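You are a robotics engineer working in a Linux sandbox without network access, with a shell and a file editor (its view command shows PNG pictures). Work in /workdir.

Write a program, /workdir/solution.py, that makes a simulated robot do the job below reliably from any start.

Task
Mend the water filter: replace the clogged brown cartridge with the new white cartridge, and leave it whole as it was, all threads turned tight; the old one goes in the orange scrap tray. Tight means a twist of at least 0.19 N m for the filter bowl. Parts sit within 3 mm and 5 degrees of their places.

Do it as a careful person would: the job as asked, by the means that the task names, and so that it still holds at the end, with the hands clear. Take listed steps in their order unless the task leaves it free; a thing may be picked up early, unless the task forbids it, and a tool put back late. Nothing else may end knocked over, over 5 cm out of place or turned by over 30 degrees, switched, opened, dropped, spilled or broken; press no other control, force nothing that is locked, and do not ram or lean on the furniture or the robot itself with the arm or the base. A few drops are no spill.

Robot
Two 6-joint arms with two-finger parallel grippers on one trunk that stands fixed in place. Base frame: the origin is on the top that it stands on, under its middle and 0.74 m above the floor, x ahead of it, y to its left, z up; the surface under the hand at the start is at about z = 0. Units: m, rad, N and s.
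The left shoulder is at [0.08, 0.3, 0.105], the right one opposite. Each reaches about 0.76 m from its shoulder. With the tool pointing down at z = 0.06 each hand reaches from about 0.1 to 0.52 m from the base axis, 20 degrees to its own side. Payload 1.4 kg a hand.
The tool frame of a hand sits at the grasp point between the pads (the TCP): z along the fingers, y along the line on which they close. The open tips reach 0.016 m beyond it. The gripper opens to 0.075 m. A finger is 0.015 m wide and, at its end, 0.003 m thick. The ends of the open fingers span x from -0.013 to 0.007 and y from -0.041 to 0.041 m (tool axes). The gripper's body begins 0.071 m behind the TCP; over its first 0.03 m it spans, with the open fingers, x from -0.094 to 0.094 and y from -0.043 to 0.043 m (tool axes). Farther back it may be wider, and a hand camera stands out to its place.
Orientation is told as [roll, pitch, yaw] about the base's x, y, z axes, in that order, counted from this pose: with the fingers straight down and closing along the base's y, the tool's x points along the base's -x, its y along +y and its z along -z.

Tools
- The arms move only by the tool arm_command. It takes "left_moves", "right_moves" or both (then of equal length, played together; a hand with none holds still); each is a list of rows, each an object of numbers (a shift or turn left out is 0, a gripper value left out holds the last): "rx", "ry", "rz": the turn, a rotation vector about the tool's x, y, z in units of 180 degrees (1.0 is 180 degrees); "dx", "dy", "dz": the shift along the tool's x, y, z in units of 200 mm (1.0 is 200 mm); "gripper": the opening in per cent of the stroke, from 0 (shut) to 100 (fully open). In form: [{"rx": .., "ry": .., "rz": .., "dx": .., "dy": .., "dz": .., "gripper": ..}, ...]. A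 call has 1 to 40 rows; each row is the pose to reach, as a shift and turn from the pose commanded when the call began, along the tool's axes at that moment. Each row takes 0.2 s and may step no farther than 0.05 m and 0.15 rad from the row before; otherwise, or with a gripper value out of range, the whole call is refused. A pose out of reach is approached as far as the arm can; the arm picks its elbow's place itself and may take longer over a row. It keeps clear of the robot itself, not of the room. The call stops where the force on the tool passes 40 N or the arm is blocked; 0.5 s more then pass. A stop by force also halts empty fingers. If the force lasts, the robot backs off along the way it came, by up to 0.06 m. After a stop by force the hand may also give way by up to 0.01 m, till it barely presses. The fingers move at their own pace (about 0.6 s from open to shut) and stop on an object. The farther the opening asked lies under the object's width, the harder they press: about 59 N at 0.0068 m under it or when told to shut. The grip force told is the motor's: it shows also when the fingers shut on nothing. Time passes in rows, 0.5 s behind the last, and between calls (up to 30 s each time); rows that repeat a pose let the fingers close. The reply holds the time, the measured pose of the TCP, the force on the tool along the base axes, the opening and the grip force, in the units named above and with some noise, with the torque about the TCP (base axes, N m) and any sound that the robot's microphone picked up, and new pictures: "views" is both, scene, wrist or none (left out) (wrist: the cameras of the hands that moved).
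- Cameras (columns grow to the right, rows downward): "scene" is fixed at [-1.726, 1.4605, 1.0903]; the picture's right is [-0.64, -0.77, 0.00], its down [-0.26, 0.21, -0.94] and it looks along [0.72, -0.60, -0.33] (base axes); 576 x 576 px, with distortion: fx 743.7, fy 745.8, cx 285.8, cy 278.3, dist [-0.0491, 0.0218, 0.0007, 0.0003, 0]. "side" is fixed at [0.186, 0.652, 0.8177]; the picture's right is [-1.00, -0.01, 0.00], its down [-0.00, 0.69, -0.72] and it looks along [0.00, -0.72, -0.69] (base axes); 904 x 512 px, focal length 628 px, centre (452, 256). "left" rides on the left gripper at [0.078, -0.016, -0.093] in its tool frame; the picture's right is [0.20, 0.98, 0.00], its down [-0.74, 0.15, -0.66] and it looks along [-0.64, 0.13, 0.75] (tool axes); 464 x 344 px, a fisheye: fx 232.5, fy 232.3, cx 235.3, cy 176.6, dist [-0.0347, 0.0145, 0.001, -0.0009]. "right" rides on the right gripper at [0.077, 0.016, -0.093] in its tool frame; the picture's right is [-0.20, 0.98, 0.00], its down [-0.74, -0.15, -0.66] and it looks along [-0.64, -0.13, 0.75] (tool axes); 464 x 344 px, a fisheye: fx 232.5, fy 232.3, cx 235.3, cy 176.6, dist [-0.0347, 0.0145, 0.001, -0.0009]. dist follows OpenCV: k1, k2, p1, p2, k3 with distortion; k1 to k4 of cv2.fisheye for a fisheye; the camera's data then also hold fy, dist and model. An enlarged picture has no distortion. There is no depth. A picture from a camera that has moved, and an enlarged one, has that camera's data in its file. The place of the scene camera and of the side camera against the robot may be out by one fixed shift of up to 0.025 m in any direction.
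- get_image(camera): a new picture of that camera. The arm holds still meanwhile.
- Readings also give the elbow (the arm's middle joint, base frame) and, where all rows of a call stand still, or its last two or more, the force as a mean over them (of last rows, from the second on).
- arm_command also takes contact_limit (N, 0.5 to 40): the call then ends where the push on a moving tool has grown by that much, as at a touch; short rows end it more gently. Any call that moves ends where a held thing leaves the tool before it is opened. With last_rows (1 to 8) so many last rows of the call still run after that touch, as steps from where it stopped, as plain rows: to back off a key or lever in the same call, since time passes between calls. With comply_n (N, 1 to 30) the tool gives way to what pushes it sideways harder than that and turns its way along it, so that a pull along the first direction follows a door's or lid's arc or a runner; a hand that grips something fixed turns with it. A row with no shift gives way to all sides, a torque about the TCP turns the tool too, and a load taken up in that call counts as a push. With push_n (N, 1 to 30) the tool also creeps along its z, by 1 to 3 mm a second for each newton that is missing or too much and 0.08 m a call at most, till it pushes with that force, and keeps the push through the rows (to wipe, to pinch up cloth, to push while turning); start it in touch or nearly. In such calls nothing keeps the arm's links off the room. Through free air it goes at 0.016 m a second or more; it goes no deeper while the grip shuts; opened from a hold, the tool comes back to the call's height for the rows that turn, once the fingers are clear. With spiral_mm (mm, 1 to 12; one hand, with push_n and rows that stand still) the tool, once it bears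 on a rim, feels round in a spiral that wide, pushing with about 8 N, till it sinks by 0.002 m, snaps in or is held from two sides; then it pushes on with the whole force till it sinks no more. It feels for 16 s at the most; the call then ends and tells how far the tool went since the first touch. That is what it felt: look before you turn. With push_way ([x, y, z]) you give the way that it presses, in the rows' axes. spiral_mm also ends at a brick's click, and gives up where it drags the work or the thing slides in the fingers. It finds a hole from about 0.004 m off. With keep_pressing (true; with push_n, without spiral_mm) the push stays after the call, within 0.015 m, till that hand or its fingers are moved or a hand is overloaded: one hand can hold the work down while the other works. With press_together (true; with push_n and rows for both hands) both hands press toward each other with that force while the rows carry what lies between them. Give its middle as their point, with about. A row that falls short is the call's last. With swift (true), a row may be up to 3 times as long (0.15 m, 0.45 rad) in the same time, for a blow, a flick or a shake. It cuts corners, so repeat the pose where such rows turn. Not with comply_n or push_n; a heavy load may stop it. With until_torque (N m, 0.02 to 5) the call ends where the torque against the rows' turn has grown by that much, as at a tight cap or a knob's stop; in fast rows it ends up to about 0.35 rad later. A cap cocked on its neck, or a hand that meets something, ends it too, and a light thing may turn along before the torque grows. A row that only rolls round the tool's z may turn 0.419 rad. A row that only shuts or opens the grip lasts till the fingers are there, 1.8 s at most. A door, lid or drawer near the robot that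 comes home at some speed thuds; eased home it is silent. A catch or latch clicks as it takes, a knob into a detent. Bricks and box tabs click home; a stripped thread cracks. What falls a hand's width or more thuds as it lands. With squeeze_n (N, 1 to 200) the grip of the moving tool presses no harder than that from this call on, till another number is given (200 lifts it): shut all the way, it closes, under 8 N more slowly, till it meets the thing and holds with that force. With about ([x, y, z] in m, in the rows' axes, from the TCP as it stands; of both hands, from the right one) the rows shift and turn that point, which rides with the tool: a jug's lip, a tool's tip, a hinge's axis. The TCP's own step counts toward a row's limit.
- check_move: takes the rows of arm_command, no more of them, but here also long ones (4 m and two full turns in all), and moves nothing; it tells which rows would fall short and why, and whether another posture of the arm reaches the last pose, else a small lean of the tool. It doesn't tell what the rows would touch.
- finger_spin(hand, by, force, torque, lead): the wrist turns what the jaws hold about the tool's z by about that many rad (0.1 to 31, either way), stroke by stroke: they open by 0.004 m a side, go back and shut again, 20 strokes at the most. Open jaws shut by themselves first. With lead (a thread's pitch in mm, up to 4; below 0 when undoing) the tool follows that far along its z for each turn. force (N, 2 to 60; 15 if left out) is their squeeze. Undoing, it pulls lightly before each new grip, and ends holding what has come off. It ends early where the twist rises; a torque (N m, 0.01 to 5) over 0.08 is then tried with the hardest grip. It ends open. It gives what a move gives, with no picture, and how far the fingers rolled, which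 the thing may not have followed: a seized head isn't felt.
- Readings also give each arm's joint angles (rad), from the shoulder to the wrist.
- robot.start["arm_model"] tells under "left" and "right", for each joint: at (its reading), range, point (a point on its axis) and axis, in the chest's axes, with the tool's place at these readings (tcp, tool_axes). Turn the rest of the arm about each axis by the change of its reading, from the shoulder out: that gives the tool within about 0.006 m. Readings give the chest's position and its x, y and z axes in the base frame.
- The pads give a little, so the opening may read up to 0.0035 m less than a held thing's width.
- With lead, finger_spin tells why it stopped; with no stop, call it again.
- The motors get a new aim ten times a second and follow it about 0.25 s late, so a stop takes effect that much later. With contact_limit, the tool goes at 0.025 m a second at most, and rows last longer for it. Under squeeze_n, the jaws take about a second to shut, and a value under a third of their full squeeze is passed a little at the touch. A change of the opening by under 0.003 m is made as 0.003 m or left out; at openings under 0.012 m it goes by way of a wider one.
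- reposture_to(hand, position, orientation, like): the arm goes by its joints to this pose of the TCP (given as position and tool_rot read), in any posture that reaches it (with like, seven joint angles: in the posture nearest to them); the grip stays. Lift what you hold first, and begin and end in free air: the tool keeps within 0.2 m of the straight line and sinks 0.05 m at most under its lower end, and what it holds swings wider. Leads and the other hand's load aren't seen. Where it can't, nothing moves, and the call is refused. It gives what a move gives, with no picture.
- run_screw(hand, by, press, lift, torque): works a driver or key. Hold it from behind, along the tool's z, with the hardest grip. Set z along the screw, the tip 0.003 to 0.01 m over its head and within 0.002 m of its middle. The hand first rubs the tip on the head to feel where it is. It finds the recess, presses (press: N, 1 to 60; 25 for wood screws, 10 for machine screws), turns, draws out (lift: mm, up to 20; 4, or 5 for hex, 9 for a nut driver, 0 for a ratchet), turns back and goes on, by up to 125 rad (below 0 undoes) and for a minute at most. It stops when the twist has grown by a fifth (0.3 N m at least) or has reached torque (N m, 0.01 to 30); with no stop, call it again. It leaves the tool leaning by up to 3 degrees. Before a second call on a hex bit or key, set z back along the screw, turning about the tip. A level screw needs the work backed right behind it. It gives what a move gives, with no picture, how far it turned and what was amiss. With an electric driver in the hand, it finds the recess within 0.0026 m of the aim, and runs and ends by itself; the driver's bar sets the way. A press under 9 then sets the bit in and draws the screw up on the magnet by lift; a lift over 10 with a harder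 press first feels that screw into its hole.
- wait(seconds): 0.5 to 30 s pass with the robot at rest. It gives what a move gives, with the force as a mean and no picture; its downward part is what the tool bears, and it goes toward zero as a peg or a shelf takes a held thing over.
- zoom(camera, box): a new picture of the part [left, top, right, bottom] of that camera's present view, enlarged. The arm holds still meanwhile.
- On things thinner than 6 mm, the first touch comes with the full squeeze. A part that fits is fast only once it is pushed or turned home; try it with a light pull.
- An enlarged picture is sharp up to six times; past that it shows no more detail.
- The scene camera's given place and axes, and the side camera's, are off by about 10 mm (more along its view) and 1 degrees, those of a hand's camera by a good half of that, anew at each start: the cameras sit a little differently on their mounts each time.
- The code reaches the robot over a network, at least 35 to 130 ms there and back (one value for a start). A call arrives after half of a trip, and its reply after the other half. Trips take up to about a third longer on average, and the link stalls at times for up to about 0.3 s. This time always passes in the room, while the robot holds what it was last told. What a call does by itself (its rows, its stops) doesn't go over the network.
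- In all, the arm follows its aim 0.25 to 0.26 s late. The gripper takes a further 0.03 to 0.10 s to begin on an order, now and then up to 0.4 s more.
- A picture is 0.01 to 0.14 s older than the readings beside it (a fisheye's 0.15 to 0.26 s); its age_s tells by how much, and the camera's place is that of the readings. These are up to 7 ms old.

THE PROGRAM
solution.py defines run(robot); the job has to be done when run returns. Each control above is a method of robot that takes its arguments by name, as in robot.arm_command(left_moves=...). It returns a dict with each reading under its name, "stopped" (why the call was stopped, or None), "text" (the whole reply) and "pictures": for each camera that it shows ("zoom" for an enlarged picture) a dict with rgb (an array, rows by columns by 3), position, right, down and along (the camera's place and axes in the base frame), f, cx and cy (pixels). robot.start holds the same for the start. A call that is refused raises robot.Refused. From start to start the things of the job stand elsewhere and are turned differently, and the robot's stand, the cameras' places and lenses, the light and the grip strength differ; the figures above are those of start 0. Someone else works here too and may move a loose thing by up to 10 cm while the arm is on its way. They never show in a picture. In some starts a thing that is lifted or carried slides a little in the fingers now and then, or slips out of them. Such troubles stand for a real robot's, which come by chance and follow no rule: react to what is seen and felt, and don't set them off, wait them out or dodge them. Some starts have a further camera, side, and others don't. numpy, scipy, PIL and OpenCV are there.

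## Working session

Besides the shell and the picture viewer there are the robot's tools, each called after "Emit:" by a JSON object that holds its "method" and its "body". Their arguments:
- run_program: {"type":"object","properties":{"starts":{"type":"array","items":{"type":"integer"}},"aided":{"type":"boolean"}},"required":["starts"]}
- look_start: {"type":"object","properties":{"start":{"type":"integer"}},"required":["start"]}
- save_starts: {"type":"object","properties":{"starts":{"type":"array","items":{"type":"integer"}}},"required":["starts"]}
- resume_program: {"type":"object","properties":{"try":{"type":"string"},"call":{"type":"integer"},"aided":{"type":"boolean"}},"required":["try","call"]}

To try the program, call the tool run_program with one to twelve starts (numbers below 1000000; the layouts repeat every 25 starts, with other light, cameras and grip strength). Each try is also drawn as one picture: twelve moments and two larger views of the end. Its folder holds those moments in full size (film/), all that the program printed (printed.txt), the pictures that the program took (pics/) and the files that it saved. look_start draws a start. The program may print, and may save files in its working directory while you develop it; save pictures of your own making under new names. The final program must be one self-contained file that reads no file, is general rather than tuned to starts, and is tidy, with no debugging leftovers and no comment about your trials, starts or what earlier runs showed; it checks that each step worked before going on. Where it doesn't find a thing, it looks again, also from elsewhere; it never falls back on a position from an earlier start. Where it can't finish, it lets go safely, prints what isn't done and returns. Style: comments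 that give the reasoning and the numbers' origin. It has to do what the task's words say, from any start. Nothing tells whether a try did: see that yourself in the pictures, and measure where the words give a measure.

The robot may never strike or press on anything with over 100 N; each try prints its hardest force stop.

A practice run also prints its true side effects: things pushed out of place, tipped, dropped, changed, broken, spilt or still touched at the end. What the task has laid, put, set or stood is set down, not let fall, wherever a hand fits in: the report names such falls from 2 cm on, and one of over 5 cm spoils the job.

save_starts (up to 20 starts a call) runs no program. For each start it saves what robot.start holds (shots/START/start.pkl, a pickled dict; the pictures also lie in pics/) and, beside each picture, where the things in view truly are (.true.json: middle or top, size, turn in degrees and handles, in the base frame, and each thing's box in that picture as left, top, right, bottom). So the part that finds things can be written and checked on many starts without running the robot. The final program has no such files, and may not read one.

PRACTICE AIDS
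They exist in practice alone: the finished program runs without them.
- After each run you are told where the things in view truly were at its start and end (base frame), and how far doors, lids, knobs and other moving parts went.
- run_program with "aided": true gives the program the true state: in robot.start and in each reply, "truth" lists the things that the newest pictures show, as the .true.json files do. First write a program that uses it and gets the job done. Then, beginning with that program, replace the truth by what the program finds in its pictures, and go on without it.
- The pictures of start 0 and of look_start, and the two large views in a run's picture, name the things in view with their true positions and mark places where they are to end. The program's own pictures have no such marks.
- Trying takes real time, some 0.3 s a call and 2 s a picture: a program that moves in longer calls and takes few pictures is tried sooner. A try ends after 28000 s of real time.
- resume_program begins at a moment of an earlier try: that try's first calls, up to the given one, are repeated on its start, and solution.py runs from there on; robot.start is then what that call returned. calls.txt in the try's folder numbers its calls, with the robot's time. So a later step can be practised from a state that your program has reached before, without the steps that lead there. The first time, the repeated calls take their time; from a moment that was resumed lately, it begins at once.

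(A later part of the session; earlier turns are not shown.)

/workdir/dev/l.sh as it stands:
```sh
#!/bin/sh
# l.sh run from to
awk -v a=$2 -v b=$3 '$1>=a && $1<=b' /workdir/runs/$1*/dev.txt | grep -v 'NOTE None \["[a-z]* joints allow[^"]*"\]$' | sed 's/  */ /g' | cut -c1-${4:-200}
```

```bash
cd /workdir; grep -E "leant|TROUBLE|thud|force" runs/055_*/dev.txt | grep -v "^runs/055_start270" | cut -c1-260; awk '/> stack/{s=""} {s=s"\n"$0} /TROUBLE/{print s; exit}' runs/055_start270/dev.txt | sed 's/  */ /g' | cut -c1-250 | tail -90
```

```text
runs/055_start267/dev.txt: 233  337.9    NOTE stopped in row 1 (left hand): the force on the tool passed its limit at 40 N (the readings are from after the stop); the commanded pose is now the measured one ['stopped in row 1 (left hand): the force on the tool 
runs/055_start271/dev.txt: 395  507.3   ! TROUBLE the filter stands 0.026 m from where it was seen
runs/055_start271/dev.txt: 573  689.2   ! TROUBLE the filter stands 0.026 m from where it was seen
runs/055_start278/dev.txt: 416  553.6   ! TROUBLE the brown cartridge slipped out

 426 544.6 > stack left white cartridge -2.4333
 428 549.7 . r n21 p [320.4 -450.9 333.7] aim-p [-0.6 0.9 -3.7] [0.5 0.2 0.4] F [ 0.7 0. -2.2] T [-40.0 -40.0 -60.0] gap 66.5
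 430 556.0 . l n27 p [75.7 92.1 88.8] aim-p [0.1 1.9 -1.3] [0.4 0.3 -0.5] F [0.8 0.8 1.1] T [-10.0 -10.0 50.0] gap 53.4
 431 556.0 fit 0.72 L0.24 at [79.0 93.8 68.9] moved [3.1 2.6 -2.4] lean [0.1 2.0] <- fit
 431 556.0 fit 0.80 L0.24 at [78.8 93.5 68.6] moved [2.8 2.3 -2.8] lean [1.1 2.9] <- fit
 431 556.0 fit 0.86 L0.19 at [69.8 92.5 0.3] moved [-6.8 -1.1 0.3] lean [0.7 0.9] <- fit_widely
 431 556.0 > centre left white cartridge 0.0700 0.0030
 432 557.2 . l n2 p [66.6 92.1 90.6] aim-p [0.9 0.9 0.1] [0.2 -0.4 0.3] F [ 0.4 2.4 -2.1] T [-40.0 30.0 -40.0] gap 53.4
 433 557.2 fit 0.85 L0.24 at [69.5 94.5 70.2] moved [-0.0 -0.1 -0.0] lean [0.8 0.9] <- fit
 433 557.2 fit 0.85 L0.24 at [69.4 94.4 70.1] moved [-0.1 -0.1 -0.2] lean [1.0 1.0] <- fit
 433 557.2 fit 0.82 L0.19 at [70.3 93.4 0.7] moved [0.5 0.8 0.4] lean [0.6 1.1] <- follow
 433 557.2 > centre left white cartridge 0.0460 0.0020
 434 558.8 . l n4 p [68.4 92.9 66.4] aim-p [0.6 -2.7 -0.5] [-0.6 -0.6 -0.4] F [-1. -1. 0.2] T [10.0 50.0 40.0] gap 53.4
 435 558.8 fit 0.81 L0.24 at [71.2 95.2 46.3] moved [0.1 0.0 0.0] lean [0.6 0.9] <- fit
 435 558.8 fit 0.81 L0.24 at [71.3 95.2 46.3] moved [0.1 0.1 0.1] lean [0.5 0.8] <- fit
 435 558.8 fit 0.76 L0.17 at [70.1 93.0 -1.0] moved [-0.2 -0.3 -1.6] lean [0.5 1.3] <- follow
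 435 558.8 > centre left white cartridge 0.0370 0.0010
 436 560.3 . l n3 p [66.6 91.2 56.8] aim-p [1.1 -1.4 -1.5] [-0.5 -0.5 0.1] F [ 0.3 -1. 0.9] T [10.0 40.0 -20.0] gap 53.4
 437 560.3 fit 0.76 L0.24 at [69.6 93.7 36.0] moved [0.1 0.1 0.0] lean [0.5 1.4] <- fit
 437 560.3 fit 0.75 L0.24 at [69.5 93.7 35.9] moved [0.0 0.0 -0.1] lean [0.6 1.4] <- fit
 437 560.3 fit 0.68 L0.17 at [69.2 93.0 1.2] moved [-0.9 -0.0 2.1] lean [0.4 1.0] <- follow
 437 560.3 > seat left white cartridge 0.0250 
 438 562.5 . l n7 p [67.3 92.2 45.9] aim-p [-1.2 -2.4 -2.3] [-0.6 -0.2 0.2] F [-1.3 2.3 14.6] T [-70.0 -80.0 -60.0] gap 53.4
 438 562.5 > press left 
 439 563.9 . l n1 g0 200 p [67.2 92.2 45.9] aim-p [-1.1 -2.4 -2.3] [-0.4 -0.2 0.1] F [-1.3 -0.7 12.6] T [50.0 -30.0 -70.0] gap 53.0
 440 564.7 . l n1 p [67.2 92.3 45.8] aim-p [-1.1 -2.6 -3.7] [-0.4 -0.2 0.1] F [-0.2 -0.9 17.2] T [-30.0 -110.0 -60.0] gap 53.0
 441 565.5 . l n1 p [67.6 92.7 45.3] aim-p [-1.5 -3.0 -4.7] [-0.4 -0.1 -0.2] F [-2.3 -0.1 22.7] T [-10.0 -240.0 -80.0] gap 53.0
 442 566.4 . l n1 p [67.6 93.0 44.0] aim-p [-1.5 -3.3 -4.9] [-0.6 -0.0 -0.1] F [-1.9 0.7 22.8] T [-140.0 -160.0 -80.0] gap 53.0
 443 567.2 . l n1 p [66.7 93.5 43.8] aim-p [-0.6 -3.8 -6.2] [-0.7 0.1 0.1] F [ 0.2 -1.2 23.5] T [350.0 270.0 20.0] gap 53.0
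 444 568.0 . l n1 p [66.8 93.5 43.8] aim-p [-0.7 -3.9 -7.7] [-0.7 0.1 0.1] F [-0.5 -0.3 23.5] T [350.0 270.0 -60.0] gap 53.0
 445 568.9 . l n1 p [66.8 93.5 43.8] aim-p [-0.7 -3.9 -9.2] [-0.7 0.1 0.1] F [ 0.4 -0.4 23.9] T [360.0 280.0 -30.0] gap 53.0
 446 569.7 . l n1 p [66.8 93.5 43.8] aim-p [-0.8 -3.9 -10.7] [-0.7 0.1 0.1] F [-0.8 -0.5 24.7] T [340.0 260.0 -40.0] gap 53.0
 447 570.5 . l n1 p [66.9 93.4 43.5] aim-p [-0.9 -3.8 -11.9] [-0.8 0.0 -0.0] F [-0.1 -0.2 24.9] T [310.0 300.0 -40.0] gap 53.0
 448 571.4 . l n1 p [66.9 93.4 43.5] aim-p [-0.9 -3.9 -13.4] [-0.8 0.0 -0.0] F [-0.5 -0.3 24.3] T [310.0 240.0 -20.0] gap 53.0
 449 572.2 . l n1 p [66.9 93.4 43.5] aim-p [-0.9 -3.9 -14.9] [-0.8 0.0 -0.0] F [ 0.2 -0.4 25.2] T [310.0 270.0 -30.0] gap 53.0
 450 573.0 . l n1 p [66.9 93.4 43.5] aim-p [-0.9 -3.9 -16.4] [-0.8 0.0 -0.0] F [-0.9 0.2 24. ] T [290.0 270.0 0.0] gap 53.0
 451 573.9 . l n1 p [66.9 93.4 43.5] aim-p [-0.9 -3.9 -17.9] [-0.8 0.0 -0.0] F [-0.2 -0.1 24.6] T [260.0 250.0 -40.0] gap 53.0
 452 574.7 . l n1 p [67.0 93.4 43.5] aim-p [-1.0 -4.0 -19.4] [-0.8 0.0 -0.0] F [-0.7 -0.1 24.3] T [310.0 250.0 -50.0] gap 53.0
 453 575.5 . l n1 p [67.0 93.4 43.5] aim-p [-1.0 -4.0 -20.9] [-0.8 0.0 -0.0] F [-1.1 -0.1 23.9] T [260.0 250.0 -10.0] gap 53.0
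 454 576.4 . l n1 p [67.0 93.4 43.5] aim-p [-1.0 -4.0 -22.4] [-0.8 0.0 -0.0] F [ 0.1 0.1 23.8] T [280.0 240.0 -40.0] gap 53.0
 455 577.2 . l n1 p [67.0 93.4 43.5] aim-p [-1.0 -4.0 -23.9] [-0.7 0.1 -0.0] F [-0.5 -0.3 23.4] T [260.0 250.0 -60.0] gap 53.0
 456 578.0 . l n1 p [67.0 93.4 43.5] aim-p [-1.0 -4.1 -25.4] [-0.7 0.1 -0.0] F [ 0.6 -0.2 24.1] T [290.0 230.0 -30.0] gap 53.0
 457 578.9 . l n1 p [67.0 93.4 43.5] aim-p [-1.1 -4.1 -26.9] [-0.7 0.1 -0.0] F [ 0. -0.7 23.4] T [270.0 250.0 -40.0] gap 53.0
 458 579.7 . l n1 p [67.0 93.4 43.5] aim-p [-1.1 -4.1 -28.4] [-0.7 0.1 -0.0] F [ 1. 0.3 24.1] T [240.0 270.0 -20.0] gap 53.0
 459 580.6 . l n1 p [67.0 93.4 43.5] aim-p [-1.1 -4.2 -29.9] [-0.7 0.1 -0.0] F [-0.3 0.2 23.6] T [290.0 320.0 -60.0] gap 53.0
 460 581.4 . l n1 p [67.0 93.4 43.5] aim-p [-1.1 -4.2 -31.4] [-0.7 0.1 -0.0] F [-0.4 0.5 23.1] T [280.0 280.0 -50.0] gap 53.0
 461 582.2 . l n1 p [67.0 93.4 43.5] aim-p [-1.1 -4.2 -32.9] [-0.7 0.1 -0.0] F [-0.8 0.1 23.5] T [270.0 230.0 -50.0] gap 53.0
 462 583.1 . l n1 p [67.0 93.4 43.5] aim-p [-1.1 -4.2 -34.4] [-0.7 0.1 -0.0] F [ 0.2 -0.4 25.1] T [270.0 270.0 -20.0] gap 53.0
 463 583.9 . l n1 p [67.0 93.4 43.5] aim-p [-1.1 -4.3 -35.9] [-0.7 0.1 -0.0] F [ 0.2 0.3 23.6] T [260.0 260.0 -40.0] gap 53.0
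 464 584.7 . l n1 p [67.0 93.4 43.5] aim-p [-1.1 -4.3 -37.4] [-0.7 0.1 -0.0] F [-0.4 -0.5 24.5] T [270.0 250.0 -50.0] gap 53.0
 464 584.7 ! TROUBLE the mesh meets nothing to press on
```

```bash
cd /workdir && sh dev/l.sh 055_start270 464 560 230 | grep -v "fit_widely" | head -120; grep -n "STEP\|> take\|> set_aside\|> stack" runs/055_start270/dev.txt | sed 's/  */ /g' | cut -c1-150 | head -40
```

```text
 464 584.7 . l n1 p [67.0 93.4 43.5] aim-p [-1.1 -4.3 -37.4] [-0.7 0.1 -0.0] F [-0.4 -0.5 24.5] T [270.0 250.0 -50.0] gap 53.0
 464 584.7 ! TROUBLE the mesh meets nothing to press on
 464 584.7 ! TROUBLE the mesh meets nothing to press on
 464 584.7 ! TROUBLE the mesh meets nothing to press on
 464 584.7 > recover
 465 586.8 . l n7 p [68.0 93.3 86.9] aim-p [-1.0 0.9 4.8] [0.4 0.2 -0.7] F [-1.3 -0.2 -3. ] T [10.0 -60.0 30.0] gap 53.0
 465 586.8 STEP ['bas', 'whi', 'bow', 'res+upp+car+str'] ['low', None]
 465 586.8 > stack left white cartridge 0.0577
 467 592.2 . l n21 p [77.2 91.7 86.4] aim-p [-0.1 3.0 3.7] [0.5 -0.6 0.4] F [-1. 2.2 -1.5] T [-20.0 0.0 -20.0] gap 53.0
 468 592.2 fit 0.84 L0.24 at [72.2 92.3 66.7] moved [0.1 0.1 0.2] lean [1.1 -0.7] <- fit
 468 592.2 fit 0.84 L0.24 at [72.1 92.3 66.8] moved [-0.0 0.1 0.3] lean [1.3 -0.7] <- fit
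 468 592.2 > centre left white cartridge 0.0700 0.0030
 469 594.0 . l n4 p [86.0 96.9 110.5] aim-p [-0.4 0.9 4.4] [0.3 0.5 -0.3] F [ 0.2 -0.2 -2. ] T [0.0 -10.0 60.0] gap 53.0
 470 594.0 fit 0.79 L0.24 at [80.6 96.8 91.4] moved [-0.3 0.0 0.3] lean [1.8 0.6] <- fit
 470 594.0 fit 0.80 L0.24 at [80.4 96.7 91.7] moved [-0.5 -0.0 0.5] lean [2.1 0.7] <- fit
 470 594.0 fit 0.41 L0.18 at [86.0 97.6 26.1] moved [6.2 3.1 2.8] lean [1.6 0.7] <- follow
 470 594.0 fit 0.60 L0.11 at [92.0 98.0 38.5] moved [12.3 3.5 15.2] lean [3.2 1.8] <- follow
 471 595.7 . l n4 p [101.6 100.8 129.1] aim-p [-0.9 2.1 0.3] [0.6 0.6 -0.4] F [-0.7 -0.1 -2.7] T [-30.0 -60.0 30.0] gap 53.0
 472 595.7 fit 0.77 L0.24 at [95.2 100.2 109.8] moved [0.0 -0.0 0.0] lean [3.5 2.1] <- fit
 472 595.7 fit 0.75 L0.24 at [95.1 100.2 109.9] moved [-0.0 -0.0 0.1] lean [3.7 2.1] <- fit
 472 595.7 fit 0.32 L0.18 at [99.3 99.6 41.7] moved [7.3 1.7 3.2] lean [3.4 1.8] <- follow
 472 595.7 fit 0.53 L0.11 at [105.6 103.0 53.1] moved [13.6 5.1 14.6] lean [5.4 2.0] <- follow
 473 597.4 . l n4 p [119.7 106.1 142.5] aim-p [-2.0 1.7 -0.3] [0.5 0.5 -0.8] F [-1.7 2. -3.2] T [-30.0 -30.0 30.0] gap 53.0
 474 597.4 fit 0.76 L0.24 at [112.7 105.4 123.9] moved [-0.1 -0.0 0.1] lean [6.0 2.1] <- fit
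 474 597.4 fit 0.74 L0.24 at [112.5 105.4 124.1] moved [-0.2 -0.1 0.3] lean [6.4 2.1] <- fit
 474 597.4 fit 0.29 L0.18 at [113.9 104.7 56.3] moved [8.2 1.6 3.2] lean [5.6 2.1] <- follow
 474 597.4 fit 0.41 L0.18 at [110.9 104.6 65.7] moved [5.2 1.6 12.6] lean [6.2 2.0] <- follow
 474 597.4 ! TROUBLE the white cartridge was lost from sight
 474 597.4 ! TROUBLE the white cartridge was lost from sight
 474 597.4 > recover
 474 597.4 STEP ['bas', 'whi', 'bow', 'res+upp+car+str'] ['low', None]
 474 597.4 > stack left white cartridge -0.0425
 476 599.9 . l n6 p [88.5 94.4 91.0] aim-p [0.0 0.8 -1.4] [0.6 -0.5 0.3] F [ 0.2 -0.8 0.3] T [20.0 10.0 0.0] gap 53.0
 477 599.9 fit 0.83 L0.24 at [83.0 95.1 71.0] moved [0.0 -0.0 -0.1] lean [0.5 -0.5] <- fit
 477 599.9 fit 0.84 L0.24 at [83.1 95.1 70.9] moved [0.1 -0.0 -0.2] lean [0.2 -0.5] <- fit
 477 599.9 > centre left white cartridge 0.0700 0.0030
 478 601.7 . l n4 p [112.6 96.3 95.5] aim-p [-0.2 0.2 -0.6] [0.1 0.7 -0.9] F [-1.2 -1.3 0.3] T [50.0 10.0 30.0] gap 53.0
 479 601.7 fit 0.78 L0.24 at [107.1 95.5 76.8] moved [0.0 0.0 0.0] lean [3.0 3.1] <- fit
 479 601.7 fit 0.79 L0.24 at [107.1 95.5 76.8] moved [0.0 0.0 0.1] lean [3.1 3.1] <- fit
 479 601.7 fit 0.40 L0.18 at [111.1 94.2 9.9] moved [8.9 -0.8 4.4] lean [3.7 2.2] <- follow
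 479 601.7 fit 0.47 L0.18 at [107.8 93.6 18.5] moved [5.6 -1.4 13.0] lean [4.3 2.2] <- follow
 480 603.1 . l n3 p [119.3 96.2 108.2] aim-p [-1.2 1.6 -0.6] [0.6 0.7 -0.4] F [-0.6 1.5 -1.3] T [-40.0 -50.0 30.0] gap 53.0
 481 603.1 fit 0.75 L0.24 at [113.1 96.1 89.3] moved [-0.1 -0.0 0.0] lean [4.5 2.4] <- fit
 481 603.1 fit 0.75 L0.24 at [113.0 96.1 89.4] moved [-0.1 -0.0 0.1] lean [4.7 2.4] <- fit
 481 603.1 fit 0.34 L0.18 at [116.1 94.4 22.1] moved [8.3 0.8 3.5] lean [4.5 2.2] <- follow
 481 603.1 fit 0.35 L0.18 at [114.4 94.6 27.2] moved [6.6 1.0 8.7] lean [4.6 2.3] <- follow
 481 603.1 ! TROUBLE the white cartridge was lost from sight
 481 603.1 ! TROUBLE the white cartridge was lost from sight
 481 603.1 > recover
 481 603.1 STEP ['bas', 'whi', 'bow', 'res+upp+car+str'] ['low', None]
 481 603.1 > stack left white cartridge -1.7877
 483 607.3 . l n15 p [109.9 97.1 91.2] aim-p [-0.1 -0.6 -1.6] [0.4 0.3 -0.6] F [-0.1 0. 0.7] T [50.0 -40.0 20.0] gap 53.0
 484 607.3 fit 0.89 L0.24 at [110.9 100.9 71.2] moved [-0.1 -0.4 -0.5] lean [-1.1 0.7] <- fit
 484 607.3 fit 0.89 L0.24 at [110.9 100.7 71.0] moved [-0.1 -0.5 -0.7] lean [-1.1 0.9] <- fit
 484 607.3 > centre left white cartridge 0.0700 0.0030
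 485 609.1 . l n4 p [107.9 72.7 98.3] aim-p [-2.9 2.4 0.2] [0.4 0.4 0.5] F [ 0. 3.2 -1.3] T [-20.0 -30.0 -20.0] gap 53.0
 486 609.1 fit 0.81 L0.24 at [108.8 77.7 78.5] moved [0.0 -0.1 -0.1] lean [-0.4 -2.6] <- fit
 486 609.1 fit 0.83 L0.24 at [108.8 77.7 78.5] moved [0.0 -0.2 -0.2] lean [-0.3 -2.5] <- fit
 486 609.1 fit 0.37 L0.18 at [108.2 73.0 12.6] moved [-1.2 -9.2 3.6] lean [-0.4 -2.7] <- follow
 486 609.1 fit 0.36 L0.18 at [107.6 73.3 14.7] moved [-1.8 -8.9 5.7] lean [0.4 -2.5] <- follow
 486 609.1 ! TROUBLE the white cartridge was lost from sight
 486 609.1 ! TROUBLE the white cartridge was lost from sight
 486 609.1 > recover
 486 609.1 STEP ['bas', 'whi', 'bow', 'res+upp+car+str'] ['low', None]
 486 609.1 > stack left white cartridge -0.2602
 488 612.8 . l n13 p [111.0 73.0 90.5] aim-p [1.5 0.3 -0.3] [0.0 -0.4 0.8] F [-0.2 -1.2 1. ] T [10.0 50.0 -40.0] gap 53.0
 489 612.8 fit 0.87 L0.24 at [106.5 74.6 70.6] moved [-0.2 0.0 0.2] lean [0.1 -0.9] <- fit
 489 612.8 fit 0.86 L0.24 at [106.5 74.7 70.6] moved [-0.1 0.1 0.2] lean [-0.0 -0.9] <- fit
 489 612.8 > centre left white cartridge 0.0700 0.0030
 490 614.7 . l n4 p [123.1 73.9 113.3] aim-p [-0.8 0.4 2.4] [-0.1 0.5 -0.6] F [ 0.3 -0.8 -3.3] T [-10.0 -30.0 20.0] gap 53.0
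 491 614.7 fit 0.84 L0.24 at [118.4 75.9 93.6] moved [-0.1 0.0 0.0] lean [1.4 0.0] <- fit
 491 614.7 fit 0.84 L0.24 at [118.3 75.9 93.6] moved [-0.1 0.0 0.1] lean [1.4 -0.0] <- fit
 491 614.7 fit 0.35 L0.18 at [124.1 75.1 28.0] moved [7.7 0.6 3.8] lean [1.6 0.0] <- follow
 491 614.7 fit 0.46 L0.18 at [119.5 75.7 39.5] moved [3.0 1.2 15.3] lean [1.8 -0.1] <- follow
 492 616.2 . l n3 p [127.5 73.2 129.6] aim-p [-2.1 1.7 0.2] [0.5 0.6 -0.7] F [-2.5 2.9 -2. ] T [-30.0 -30.0 60.0] gap 53.0
 493 616.2 fit 0.84 L0.24 at [122.4 75.1 109.8] moved [-0.0 0.0 0.0] lean [2.0 0.1] <- fit
 493 616.2 fit 0.83 L0.24 at [122.4 75.1 109.8] moved [-0.1 -0.0 0.1] lean [2.1 0.0] <- fit
 493 616.2 fit 0.32 L0.18 at [127.7 74.5 43.4] moved [8.3 -1.1 3.9] lean [2.0 -0.1] <- follow
 493 616.2 fit 0.44 L0.18 at [123.4 74.8 55.0] moved [4.0 -0.8 15.5] lean [2.1 -0.1] <- follow
 494 617.7 . l n3 p [131.5 72.6 145.7] aim-p [-1.5 1.8 -0.8] [0.7 0.7 -0.5] F [-2.8 2.3 -1.9] T [-20.0 -50.0 70.0] gap 53.0
 495 617.7 fit 0.82 L0.24 at [126.4 74.2 126.0] moved [-0.0 -0.0 -0.1] lean [1.8 0.2] <- fit
 495 617.7 fit 0.77 L0.24 at [126.4 74.2 126.1] moved [-0.0 -0.0 0.0] lean [1.9 0.2] <- fit
 495 617.7 fit 0.34 L0.18 at [131.8 73.7 59.1] moved [8.4 -1.1 4.1] lean [2.3 -0.1] <- follow
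 495 617.7 fit 0.48 L0.18 at [127.0 73.9 72.0] moved [3.6 -0.9 17.0] lean [2.2 -0.1] <- follow
 496 619.2 . l n3 p [134.8 71.2 156.5] aim-p [-2.0 2.2 -0.2] [0.4 0.4 -0.4] F [-1.8 3. -2.2] T [-20.0 -80.0 50.0] gap 53.0
 497 619.2 fit 0.76 L0.24 at [129.5 72.6 137.3] moved [0.0 -0.1 -0.0] lean [2.2 -0.0] <- fit
 497 619.2 fit 0.75 L0.24 at [129.5 72.6 137.2] moved [0.1 -0.1 -0.1] lean [2.0 -0.0] <- fit
 497 619.2 fit 0.35 L0.18 at [132.9 72.5 75.2] moved [5.9 -1.4 3.2] lean [2.3 -0.1] <- follow
 497 619.2 fit 0.52 L0.18 at [128.6 72.6 86.2] moved [1.6 -1.3 14.2] lean [2.6 -0.2] <- follow
 498 620.7 . l n3 p [137.9 69.9 168.5] aim-p [-2.5 2.0 1.3] [0.2 0.6 -0.5] F [-2.2 2.4 -2.5] T [-20.0 -70.0 50.0] gap 53.0
 499 620.7 fit 0.82 L0.24 at [132.7 72.0 149.0] moved [0.0 0.0 0.0] lean [2.4 -0.4] <- fit
 499 620.7 fit 0.82 L0.24 at [132.7 72.0 149.0] moved [0.0 0.0 -0.0] lean [2.3 -0.4] <- fit
 499 620.7 fit 0.40 L0.18 at [134.6 71.9 89.8] moved [6.0 -0.6 3.6] lean [2.7 -0.2] <- follow
 499 620.7 fit 0.53 L0.18 at [131.5 72.1 98.3] moved [2.9 -0.4 12.2] lean [2.7 -0.3] <- follow
 500 622.3 . l n3 p [141.0 69.4 180.8] aim-p [-2.6 1.8 1.0] [0.4 0.6 -0.4] F [-0.1 2.4 -2.3] T [0.0 -50.0 90.0] gap 53.0
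 501 622.3 fit 0.81 L0.24 at [135.4 71.1 160.8] moved [0.1 0.0 -0.0] lean [2.8 -0.4] <- fit
 501 622.3 fit 0.79 L0.24 at [135.3 71.1 160.9] moved [-0.1 0.0 0.0] lean [2.7 -0.4] <- fit
 501 622.3 fit 0.39 L0.18 at [137.1 71.1 101.5] moved [5.6 -1.0 3.2] lean [2.9 -0.3] <- follow
 501 622.3 fit 0.53 L0.18 at [134.0 71.1 110.4] moved [2.5 -1.0 12.1] lean [2.7 -0.1] <- follow
 502 623.6 NOTE None ['left hand out of reach, approached as far as the arm can: row 2 (row 2: joint 4 at its end (1 is at the shoulder); short by 0.003 m and 0.0 rad)']
 502 623.6 . l n3 p [142.0 69.6 188.7] aim-p [0.0 0.0 0.0] [0.0 0.0 0.0] F [-1.3 2.1 -3.1] T [-20.0 -80.0 70.0] gap 53.0
 502 623.6 ! TROUBLE the left hand was stopped: out of reach
 502 623.6 ! TROUBLE the left hand was stopped: out of reach
 502 623.6 > recover
 502 623.6 STEP ['bas', 'whi', 'bow', 'res+upp+car+str'] ['low', None]
 502 623.6 > set_aside left
 504 633.2 . l n27 p [181.9 476.1 67.0] aim-p [3.1 0.1 -2.0] [0.1 -1.0 -0.2] F [-1.1 -2.9 -2. ] T [0.0 30.0 30.0] gap 53.0
 505 633.2 fit 0.81 L0.24 at [178.9 472.7 46.7] moved [0.1 0.2 -0.2] lean [2.1 0.1] <- fit
 505 633.2 fit 0.80 L0.24 at [178.9 472.7 46.8] moved [0.1 0.1 -0.2] lean [2.2 0.2] <- fit
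 506 634.6 . l n3 p [185.8 476.1 55.3] aim-p [2.4 0.2 -0.9] [0.1 -1.3 0.4] F [1.2 2.1 1.1] T [30.0 40.0 20.0] gap 53.0
 506 634.6 > lower left 0.0600
 507 635.4 . l n1 p [186.0 476.0 53.0] aim-p [2.2 0.3 -1.1] [0.0 -1.3 0.4] F [-0.4 1.5 1.2] T [20.0 50.0 -10.0] gap 53.0
 508 636.3 . l n1 p [186.3 475.8 50.6] aim-p [1.9 0.5 -1.2] [-0.1 -1.2 0.4] F [-0.2 0.4 1. ] T [10.0 20.0 -20.0] gap 53.0
 509 637.1 . l n1 p [185.7 476.0 48.5] aim-p [2.5 0.3 -1.6] [-0.1 -1.3 0.4] F [-0.3 0.4 1.6] T [0.0 50.0 -10.0] gap 53.0
 510 638.0 . l n1 p [186.4 475.8 46.4] aim-p [1.8 0.5 -2.0] [-0.1 -1.3 0.4] F [-0.9 0.2 1.4] T [-20.0 20.0 10.0] gap 53.0
 511 638.8 . l n1 p [186.0 476.2 44.1] aim-p [2.2 0.1 -2.2] [-0.1 -1.3 0.4] F [-0.7 0.1 7.7] T [120.0 50.0 10.0] gap 53.0
 512 639.6 . l n1 p [186.0 475.8 43.7] aim-p [2.2 0.5 -4.3] [-0.1 -1.3 0.5] F [ 0.7 0.9 18.3] T [180.0 310.0 0.0] gap 53.0
 512 639.6 < lower 0.0116
 513 639.6 fit 0.77 L0.24 at [183.2 472.0 23.5] moved [0.0 -0.1 0.2] lean [1.4 -0.3] <- fit
 513 639.6 fit 0.74 L0.24 at [183.2 472.0 23.6] moved [0.0 -0.2 0.2] lean [1.5 -0.3] <- fit
19: 41 85.3 STEP ['bas+bro+low+res+upp+car+str+bow', 'whi'] [None, None]
304: 262 365.4 STEP ['bas+bro+low+res+upp+car+str+bow', 'whi'] [None, None]
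305: 262 365.4 > take filter bow right h0.047/t60 1.8544
385: 299 396.0 STEP ['bas+bro+low+res+upp+car+str', 'whi'] [None, 'bow']
386: 299 396.0 > set_aside right
417: 321 420.9 STEP ['bas+bro+low+res+upp+car+str', 'whi', 'bow'] [None, None]
418: 321 420.9 > take filter res+upp+car+str right h0.016/t42 1.7024
450: 339 442.1 STEP ['bas+bro+low', 'whi', 'bow'] [None, 'res+upp+car+str']
451: 339 442.1 > set_aside right
484: 363 470.1 STEP ['bas+bro+low', 'whi', 'bow', 'res+upp+car+str'] [None, None]
485: 363 470.1 > take filter bro+low left h0.033/t10 -0.0951
514: 379 489.7 STEP ['bas', 'whi', 'bow', 'res+upp+car+str'] ['bro+low', None]
566: 406 520.0 STEP ['bas', 'whi', 'bow', 'res+upp+car+str'] ['low', 'bro']
599: 426 544.6 STEP ['bas', 'whi', 'bow', 'res+upp+car+str'] ['low', None]
600: 426 544.6 > stack left white cartridge -2.4333
655: 465 586.8 STEP ['bas', 'whi', 'bow', 'res+upp+car+str'] ['low', None]
656: 465 586.8 > stack left white cartridge 0.0577
686: 474 597.4 STEP ['bas', 'whi', 'bow', 'res+upp+car+str'] ['low', None]
687: 474 597.4 > stack left white cartridge -0.0425
712: 481 603.1 STEP ['bas', 'whi', 'bow', 'res+upp+car+str'] ['low', None]
713: 481 603.1 > stack left white cartridge -1.7877
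733: 486 609.1 STEP ['bas', 'whi', 'bow', 'res+upp+car+str'] ['low', None]
734: 486 609.1 > stack left white cartridge -0.2602
781: 502 623.6 STEP ['bas', 'whi', 'bow', 'res+upp+car+str'] ['low', None]
782: 502 623.6 > set_aside left
803: 517 643.5 STEP ['bas', 'whi', 'bow', 'res+upp+car+str', 'low'] [None, None]
804: 517 643.5 > take lower mesh low left h0.008/t10 1.0951
825: 533 657.6 STEP ['bas', 'whi', 'bow', 'res+upp+car+str'] ['low', None]
826: 533 657.6 > stack left white cartridge -1.1532
851: 540 667.8 STEP ['bas', 'whi', 'bow', 'res+upp+car+str'] ['low', None]
852: 540 667.8 > stack left white cartridge -0.5258
904: 558 682.3 STEP ['bas', 'whi', 'bow', 'res+upp+car+str'] ['low', None]
905: 558 682.3 > stack left white cartridge -1.2191
930: 565 689.4 STEP ['bas', 'whi', 'bow', 'res+upp+car+str'] ['low', None]
931: 565 689.4 > stack left white cartridge -1.2080
951: 570 693.0 STEP ['bas', 'whi', 'bow', 'res+upp+car+str'] ['low', None]
952: 570 693.0 > stack left white cartridge -1.2041
982: 579 699.5 STEP ['bas', 'whi', 'bow', 'res+upp+car+str'] ['low', None]
983: 579 699.5 > stack left white cartridge -1.1988
1003: 584 703.5 STEP ['bas', 'whi', 'bow', 'res+upp+car+str'] ['low', None]
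```

```bash
cd /workdir && sed -n '426,470p' runs/055_start270/calls.txt | cut -c1-220; cat dev/v.py
```

```text
426 544.6 s arm_command
427 544.8 s check_move
428 549.7 s arm_command
429 549.9 s check_move
430 556.0 s arm_command
431 556.1 s get_image
432 557.2 s arm_command
433 557.3 s get_image
434 558.8 s arm_command
435 559.0 s get_image
436 560.3 s arm_command
437 560.4 s get_image
438 562.5 s arm_command
439 563.9 s arm_command
440 564.7 s arm_command
441 565.5 s arm_command
442 566.4 s arm_command
443 567.2 s arm_command
444 568.0 s arm_command
445 568.9 s arm_command
446 569.7 s arm_command
447 570.5 s arm_command
448 571.4 s arm_command
449 572.2 s arm_command
450 573.0 s arm_command
451 573.9 s arm_command
452 574.7 s arm_command
453 575.5 s arm_command
454 576.4 s arm_command
455 577.2 s arm_command
456 578.0 s arm_command
457 578.9 s arm_command
458 579.7 s arm_command
459 580.6 s arm_command
460 581.4 s arm_command
461 582.2 s arm_command
462 583.1 s arm_command
463 583.9 s arm_command
464 584.7 s arm_command
465 586.8 s arm_command
466 587.3 s check_move
467 592.2 s arm_command
468 592.3 s get_image
469 594.0 s arm_command
470 594.1 s get_image
# v.py run n1 n2 ... : overlays of the fits in these pictures
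exec(open('/workdir/dev/off.py').read()); use('p1','p2','p3','p4','p5')
def load(run):
    return pickle.load(open(glob.glob(f'/workdir/runs/{run}*/views.pkl')[0],'rb'))
class FA: pass
def mkview(r):
    a=FA(); a.gap=r['gap']; a.camera=r['camera']; a.given_camera=r['given']; a.table_tint=r['tint']; return View(a,r['pic'])
if __name__=='__main__':
    R={r['n']:r for r in load(sys.argv[1])}; ims=[]; k=float(__import__('os').environ.get('K',1.4))
    for n in sys.argv[2:]:
        n,_,w=n.partition(':'); r=R[min(R,key=lambda m:abs(m-int(n)))]; v=mkview(r); im=up(v.rgb,k); F=r['fits']
        if w: F=[F[int(i)] for i in w.split(',') if i!='x']
        for i,f in enumerate(F):
            v.screens=[(Shape(**s),p) for s,p in f[5]]; dots(im,v.outline(Shape(**f[0]),f[2],np.zeros(3),.003)[0],k,[(255,255,0),(255,0,255),(0,255,255),(255,0,0)][i%4],10)
        cv2.putText(im,'%d %s'%(r['n'],' '.join('%.2f'%f[3] for f in F)),(5,20),0,.6,(0,255,0),2); ims.append(im)
    sheet(ims,3 if len(ims)>4 else 2)
```

```bash
cd /workdir && K=1.1 python3 dev/v.py 055_start270 431 437 468 470 477 484; cat src/p3.py src/p5.py
```

```text
# ------------------------------------------------------------------ shapes

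class Shape:
    """The outline of a thing about its own z axis.

    Drums and open tubes (radius, bottom, top) hide what is behind them. Rings (radius, z), the
    two flanks of walls (radius, bottom, top) and straight lines (from, to) show as edges. So do
    the sides (from, to, height) of a plate: by their foot if they face the eye, else by their top.
    """

    def __init__(self, drums=(), rings=(), walls=(), lines=(), tubes=(), sides=()):
        self.drums, self.rings, self.walls = list(drums), list(rings), list(walls)
        self.lines, self.tubes, self.sides = list(lines), list(tubes), list(sides)

    def __add__(self, other):
        return Shape(**{kind: items + vars(other)[kind] for kind, items in vars(self).items()})

    def raised(self, by):
        drums, walls, tubes = ([(radius, bottom + by, top + by) for radius, bottom, top in items]
                               for items in (self.drums, self.walls, self.tubes))
        return Shape(drums, [(radius, z + by) for radius, z in self.rings], walls,
                     [(a + by * UP, b + by * UP) for a, b in self.lines], tubes,
                     [(a + by * UP, b + by * UP, height) for a, b, height in self.sides])

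    def edges(self, eye, step):
        """Points about step apart on the edges that show from eye, and the edges' directions there."""
        points, tangents, lines = [], [], list(self.lines)
        for radius, z in self.rings:
            ring = circle(radius, z, int(2 * np.pi * radius / step) + 6)
            points.append(ring)
            tangents.append(np.cross(UP, ring) / radius)
        for radius, bottom, top in self.walls:
            flank = np.arccos(min(radius / norm(eye[:2]), 1))
            for side in radius * heading(bearing(eye) + np.array([flank, -flank])):
                lines.append((side + bottom * UP, side + top * UP))
        for a, b, height in self.sides:
            lines.append(np.array([a, b]) + height * UP * (np.cross(b - a, UP) @ (eye - a) < 0))
        for a, b in lines:
            n = int(norm(b - a) / step) + 1
            points.append(a + np.outer((np.arange(n) + 0.5) / n, b - a))
            tangents.append(np.tile((b - a) / norm(b - a), (n, 1)))
        points, tangents = np.vstack(points), np.vstack(tangents)
        shown = ~self.hides(points, eye)
        return points[shown], tangents[shown]

    def hides(self, points, eye):
        way, hidden = eye - points + 1e-9, np.zeros(len(points), bool)
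        a, b, c = ((u[:, :2] * v[:, :2]).sum(1) for u, v in ((way, way), (points, way), (points, points)))
        for k, (radius, bottom, top) in enumerate(self.drums + self.tubes):  # each shrunk, not to hide its own edges
            root = np.sqrt(np.maximum(b * b - a * (c - (radius - 2e-4)**2), 0))
            near, far = (-root - b) / a, (root - b) / a
            caps = np.sort([(z - points[:, 2]) / way[:, 2] for z in (bottom + 1e-4, top - 1e-4)], 0).clip(0, 1)
            through = (k >= len(self.drums)) & (near < caps[0]) & (caps[1] < far)
            hidden |= (np.minimum(far, caps[1]) > np.maximum(near, caps[0])) & ~through
        return hidden


def drum(radius, bottom, top):
    return Shape([(radius, bottom, top)], [(radius, bottom), (radius, top)], [(radius, bottom, top)])


def polygon(corners, closed=True):
    corners = np.array(corners, float)
    return Shape(lines=list(zip(corners, np.roll(corners, -1, 0)))[:None if closed else -1])


def rectangle(half_x, half_y, z):
    return np.array([[half_x, half_y, z], [-half_x, half_y, z], [-half_x, -half_y, z], [half_x, -half_y, z]])


# The right hand at full opening (x, y, z in mm, tool axes; the left is its mirror image), measured
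# from its camera's pictures: the finger edges that always show, and the corners of a finger and the palm.
FINGER_EDGES = np.array([
    [(5, 37.7, 16), (-3, 37.3, 14.5)], [(5, -38.3, 15.6), (-3, -37.6, 14.3)],
    [(-5.1, 36.9, 13), (-44.9, 39, -36.1)], [(-5, -37.2, 13), (-45.1, -38.1, -36)],
    [(5.9, 40.3, 15), (8.2, 43.9, -11.9)], [(6.2, -40.7, 15), (8, -43.5, -12)],
    [(7.5, 45, -14), (-4.9, 68, -41.5)], [(7.3, -44.9, -14), (-3, -69.7, -40.7)]]) / 1000
FINGER_CORNERS = np.array([(7, 36.5, 17), (-4, 36.5, 16), (7, 42, 17), (-57, 37.5, -48), (15, 37.5, -66),
                           (-4, 71, -41), (-12, 74, -50), (8, 62, -70), (-60, 58, -70)]) / 1000
PALM_CORNERS = np.array(list(itertools.product((-96, 8), (-62, 62), (-68, -110)))) / 1000


# ------------------------------------------------------------------- views

Sight = namedtuple("Sight", "pose match length")  # match: the share of the edges, that long in all, that fit


def evidence(*sights):
    """The length of edge that fits beyond chance, which gives a match of 0.45. Rival readings of a picture go by it."""
    return sum((sight.match - 0.45) * sight.length for sight in sights)


class View:
    """A hand camera's picture, placed by the arm's readings and the camera's measured mount."""

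    def __init__(self, arm, picture):
        self.arm, self.rgb = arm, picture["rgb"]
        self.tool = compose(camera_pose(picture), inverse(arm.given_camera))
        self.eye, self.axes = compose(self.tool, arm.camera)
        self.focal = np.array([picture["f"], picture.get("fy", picture["f"])])
        self.centre, self.lens = np.array([picture["cx"], picture["cy"]]), np.r_[1, picture["dist"][:4]]
        finger = FINGER_CORNERS - [0, (FULL_OPENING - arm.gap) / 2, 0]
        self.hand = [ConvexHull(corners).equations for corners in (finger, finger * [1, -1, 1], PALM_CORNERS)]
        self.screens = []  # (shape, pose) of whatever else stands in the way
        # Logarithms make edges and colours the same in light and shade. Colour edges count double.
        logs = np.log(self.rgb.astype(np.float32) + 25)
        self.soft = cv2.GaussianBlur(2 * logs - logs.mean(2, keepdims=True), (0, 0), 0.8)

    def project(self, X):
        local = (X - self.eye) @ self.axes
        off = norm(local[..., :2], axis=-1) + 1e-12
        angle = np.arctan2(off, local[..., 2])
        bent = angle * np.polyval(self.lens[::-1], np.minimum(angle**2, 2.5))
        return local[..., :2] * (bent / off)[..., None] * self.focal + self.centre

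    def shows(self, X):
        """Which points are inside the picture, whose corners past 1.09 rad are black, and not hidden."""
        pixels = self.project(X)
        shown = ((pixels > 4) & (pixels < np.array(self.rgb.shape[1::-1]) - 5)).all(-1)
        shown &= norm((pixels - self.centre) / self.focal, axis=-1) < 1.07
        eye, local = ((Y - self.tool[0]) @ self.tool[1] for Y in (self.eye, X))
        for faces in self.hand:  # with a margin, or its strong edges would be taken for a faint one beside them
            rate = (local - eye) @ faces[:, :3].T
            crossing = (0.0015 - faces[:, :3] @ eye - faces[:, 3]) / (rate + 1e-12)
            shown &= np.where(rate < 0, crossing, 0).max(-1) > np.where(rate < 0, np.inf, crossing).min(-1)
        for shape, (p, R) in self.screens:
            shown &= ~shape.hides((X - p) @ R, (self.eye - p) @ R)
        return shown

    def outline(self, shape, pose, pivot, step):
        """The shape's edges in the picture: pixels, normals, weights, and how they answer to its motion."""
        p, R = pose
        points, tangents = shape.edges((self.eye - p) @ R, step)
        X = p + points @ R.T
        shown = self.shows(X)
        X, tangents = X[shown], tangents[shown] @ R.T
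        pixels = self.project(X)
        slopes = np.stack([(self.project(X + 1e-4 * axis) - pixels) / 1e-4 for axis in LEVEL], 2)
        along = np.einsum("nij,nj->ni", slopes, tangents)
        normals = along[:, ::-1] * [1, -1] / norm(along, axis=1)[:, None]
        across = np.einsum("ni,nij->nj", normals, slopes)
        weights = norm(along, axis=1) / norm(across, axis=1)  # an edge seen end-on counts for little
        return pixels, normals, weights, np.hstack([across, np.cross(X - p - R @ pivot, across)])

    def contrast(self, pixels, normals, reach):
        """Edge strength across each point, out to reach pixels either way."""
        lines = pixels[:, None] + np.arange(-reach - 1, reach + 2)[:, None] * normals[:, None]
        total = 0
        for aside in (-2.5, -0.8, 0.8, 2.5):  # averaging along the edge mutes grain and speckle
            at = (lines + aside * (normals[:, ::-1] * [1, -1])[:, None]).astype(np.float32)
            total = total + cv2.remap(self.soft, at, None, cv2.INTER_LINEAR, borderMode=cv2.BORDER_REPLICATE)
        return norm(total[:, 2:] - total[:, :-2], axis=2) / 8

    def fit(self, shape, pose, spread, pivot=np.zeros(3), step=0.003):
        """Lays the shape on the picture's edges.

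        The columns of spread are the likely errors of pose: a shift of pivot and a turn about it.
        """
        rng, moved, size = np.random.default_rng(0), np.zeros(spread.shape[1]), spread.shape[1]
        for stage, scale in enumerate((1, 0.3, 0, 0, 0, 0)):
            pixels, normals, weights, slopes = self.outline(shape, pose, pivot, step if scale else step / 2)
            if len(pixels) < 15:
                return Sight(pose, 0.0, 0.0)
            slopes, each = slopes @ spread, np.arange(len(pixels))
            if scale:  # a random search over the whole spread, on edges that are blurred less and less
                scatter = scale * np.sqrt((slopes**2).sum(1).mean())
                reach = int(3.2 * scatter) + 5
                edges = self.contrast(pixels, normals, reach)
                edges /= edges + 0.05
                trials = rng.normal(size=(4000, size)) * scale
                for turn in range(7):
                    blur = max(1, scatter / 6 * 0.6**turn)
                    ridge = cv2.GaussianBlur(edges, (0, 1), blur) - cv2.GaussianBlur(edges, (0, 1), 3 * blur + 2)
                    ridge = np.pad(ridge / (ridge.std() + 1e-9), ((0, 0), (1, 1)))
                    at = np.rint(trials @ slopes.T).astype(int).clip(-reach - 1, reach + 1) + reach + 1
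                    score = ridge[each, at] @ weights / weights.sum() - 0.015 * ((trials + moved)**2).sum(1)
                    best = trials[np.argsort(-score)[:40]]
                    jitter = rng.normal(size=(1000, size)) * rng.uniform(0.08, 0.4, (1000, 1)) * scale * 0.65**turn
                    trials = np.vstack([best, np.repeat(best, 25, 0) + jitter])
                change = best[0]
            else:  # then least squares on the nearest edge, with strays weighted down
                reach = max(3, 7 - stage)
                edges, steps = self.contrast(pixels, normals, reach), np.arange(-reach, reach + 1)
                k = np.argmax(edges * np.exp(-0.5 * (steps / reach)**2), 1).clip(1, 2 * reach - 1)
                before, peak, after = (edges[each, k + d] for d in (-1, 0, 1))
                found = (peak >= np.maximum(before, after)) * weights * peak**2 / (peak**2 + 0.03**2)
                offsets = steps[k] + (0.5 * (before - after) / np.minimum(before - 2 * peak + after, -1e-6)).clip(-1, 1)
                change = np.zeros(size)
                for _ in range(5):
                    weighted = slopes.T * found / (1 + (offsets - slopes @ change)**2)**2 / 4
                    change = np.linalg.solve(weighted @ slopes + np.eye(size), weighted @ offsets - moved)
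            moved, motion = moved + change, spread @ change
            R = rot(motion[3:]) @ pose[1]
            pose = pose[0] + motion[:3] + (pose[1] - R) @ pivot, R
        match = found @ (abs(offsets - slopes @ change) < 1.2) / weights.sum()
        return Sight(pose, float(match), float(weights.sum() * step / 2))

    def fit_widely(self, shape, pose, spread, pivot):
        """Drums also fit, less well, about 0.02 from their place. So a middling match is tried from all round."""
        sights = [self.fit(shape, pose, spread, pivot)]
        if sights[0].match < 0.7:
            sights += [self.fit(shape, shifted(pose, by), spread, pivot) for by in 0.018 * np.vstack([LEVEL, -LEVEL])]
        return max(sights, key=evidence)


def likely(shift, turn, axes=LEVEL):
    """A spread for View.fit from standard errors along and about the given axes."""
    return np.kron(np.eye(2), axes) * np.r_[np.broadcast_to(shift, 3), np.broadcast_to(turn, 3)]


def first_sight(view, thing):
    """Fits a thing near its noted place. The readings lean by 2 to 6 degrees about the hand."""
    hand = compose(inverse(thing.pose), view.tool)[0]
    return view.fit_widely(thing.shape(), thing.pose, likely([0.012, 0.012, 0.007], [0.06, 0.06, 0.04]), hand)


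def measure_mount(arm, picture):
    """The camera sits 5 to 20 mm and about 0.6 degrees off its given place; its own fingers show which way."""
    view = View(arm, picture)
    view.hand = []
    fingers = Shape(lines=FINGER_EDGES * arm.mirror)
    near, wider = (view.fit(fingers, view.tool, likely(shift, 0.01), arm.camera[0], 0.002) for shift in (0.005, 0.013))
    seen = wider if wider.match > near.match + 0.06 else near
    if seen.match > 0.75:
        arm.camera = compose(inverse(seen.pose), (view.eye, view.axes))


# ------------------------------------------------------------------ search

CELL = 0.007
GRID = np.array([[[x, y, 0] for y in np.arange(-0.9, 0.9, CELL)] for x in np.arange(-0.35, 0.85, CELL)])  # the table


def ramp(x, no, yes):
    return np.clip(2 * (x - no) / (yes - no) - 1, -1, 1)


def tints(view):
    """Brightness, blueness and redness. Shade and grain move bare wood along the first two only."""
    red, green, blue = np.log(cv2.GaussianBlur(view.rgb, (0, 0), 1).astype(np.float32) + 10).transpose(2, 0, 1)
    return green, blue - red, red + blue / 2 - 1.5 * green


def learn_table(arm, views):
    """Each camera has its own cast, so colours count from that of the table between the arms' feet."""
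    patch = GRID[(abs(GRID[..., 0] - 0.13) < 0.1) & (abs(GRID[..., 1]) < 0.25)]
    samples = []
    for view in views:
        column, row = np.rint(view.project(patch[view.shows(patch)])).astype(int).T
        samples.append(np.stack(tints(view), -1)[row, column])
    arm.table_tint = np.median(np.vstack(samples), 0)


def colours(view):
    """How well each pixel fits each colour, from -1 to 1. The limits lie midway between measured values."""
    light, blueness, redness = tints(view)
    blueness, redness = blueness - view.arm.table_tint[1], redness - view.arm.table_tint[2]
    neutral = np.minimum(ramp(blueness, 0.15, 0.35), ramp(blueness, 0.85, 0.65))
    pale = np.minimum(neutral, ramp(light, 4.5, 5.0))
    ink = cv2.blur(cv2.morphologyEx(light, cv2.MORPH_BLACKHAT, np.ones((13, 13))).clip(0, 0.5), (17, 17))
    return {"wood": np.minimum.reduce([ramp(blueness, 0.35, 0.15), ramp(redness, 0.14, 0.06), ramp(light, 3.8, 4.3)]),
            "grey": neutral, "white": pale, "blue": ramp(blueness, 0.5, 0.9), "green": ramp(redness, -0.15, -0.35),
            "orange": ramp(redness, 0.04, 0.14),
            "print": np.minimum(ramp(ink, 0.02, 0.07), cv2.blur(cv2.dilate(pale, np.ones((9, 9))), (9, 9)))}


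def scan(view, pattern, turns):
    """How well a pattern of (colour, points, weight) fits the view at each turn and each cell of the table."""
    fits, layers = colours(view), {}
    score = np.zeros((len(turns),) + GRID.shape[:2], np.float32)
    for colour, points, weight in pattern:
        for z in np.unique(points[:, 2]):
            if z not in layers:
                layers[z] = view.project(GRID + z * UP).astype(np.float32), view.shows(GRID.reshape(-1, 3) + z * UP)
            layer = cv2.remap(fits[colour], layers[z][0], None, cv2.INTER_LINEAR) * layers[z][1].reshape(GRID.shape[:2])
            for k, turn in enumerate(turns):
                for shift in np.rint(points[points[:, 2] == z] @ yawed(turn).T / CELL).astype(int):
                    score[k] += np.roll(layer, -shift[:2], (0, 1)) * (weight / len(points))
    return score


def bare_table(views):
    """Places on the table as (x, y, how far bare wood reaches round them). The nearer views count for more."""
    wood = [scan(view, [("wood", np.zeros((1, 3)), 1)], np.zeros(1))[0] for view in views]
    weights = [view.shows(GRID.reshape(-1, 3)).reshape(GRID.shape[:2]) / norm(GRID - view.eye, axis=-1)**4
               for view in views]
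    bare = cv2.blur(np.sum(np.multiply(wood, weights), 0) / (np.sum(weights, 0) + 1e-6), (3, 3)) > 0.3
    widths = CELL * cv2.distanceTransform(bare.astype(np.uint8), cv2.DIST_L2, 5)
    return (GRID + widths[..., None] * UP)[::4, ::4].reshape(-1, 3)


def peaks(score, turns, count):
    score = score.copy()
    for _ in range(count):
        k, i, j = np.unravel_index(score.argmax(), score.shape)
        yield float(score[k, i, j]), (GRID[i, j], yawed(turns[k]))
        score[:, max(i - 4, 0):i + 5, max(j - 4, 0):j + 5] = -1


def levelled(view, pose):
    """Where a thing stands, given that it is upright: its seeming lean is the camera's own."""
    level = rot(swing(pose[1][:, 2], UP))
    return (view.eye + level @ (pose[0] - view.eye)) * [1, 1, 0], level @ pose[1]


def search(view, thing, cells=True):
    """The best sight of a thing on these cells of the table, if there is any, with a weight."""
    score = np.where(cells, scan(view, thing.pattern(), thing.turns), -1)
    found, shape = [], thing.shape()
    for colour_fit, pose in peaks(score, thing.turns, 2):
        if colour_fit < 0.35:
            break
        # The colours fix the thing's place in the picture. A camera that leans or sits
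        # otherwise than it is read moves it along the line of sight.
        ray = pose[0] + thing.pivot - view.eye
        slide = ray / min(ray[2], -0.2 * norm(ray))
        spread = np.hstack([0.04 * np.vstack([np.outer(slide, np.cross(LEVEL, ray)[:, 2]), LEVEL]),
                            0.007 * np.r_[slide, 0, 0, 0][:, None],
                            likely([2.2 * thing.step, 2.2 * thing.step, 0.002], [0.005, 0.005, 0.06])])
        sight = view.fit(shape, pose, spread, thing.pivot, thing.step)
        if sight.match > thing.least_match:
            found.append((colour_fit * sight.match**2 * sight.length / norm(ray), sight))
    return sorted(found, key=lambda pair: -pair[0])[:1]


def place_in(views, thing, cells=True):
    """The place on which most of the views agree, or None. Single views are up to 0.04 out."""
    found = [(weight, levelled(view, sight.pose)) for view in views for weight, sight in search(view, thing, cells)]
    if not found:
        return None
    weights, places = np.array([w for w, _ in found]), np.array([pose[0] for _, pose in found])
    yaws = np.array([bearing(pose[1][:, 0]) for _, pose in found])
    near = cdist(places, places) < 0.07
    weights = weights * near[np.argmax(near @ weights)]
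    fold = 1 if thing.turns[-1] > np.pi else 2  # most things look the same after half a turn
    return weights @ places / weights.sum(), yawed(np.angle(weights @ np.exp(1j * fold * yaws)) / fold)
```

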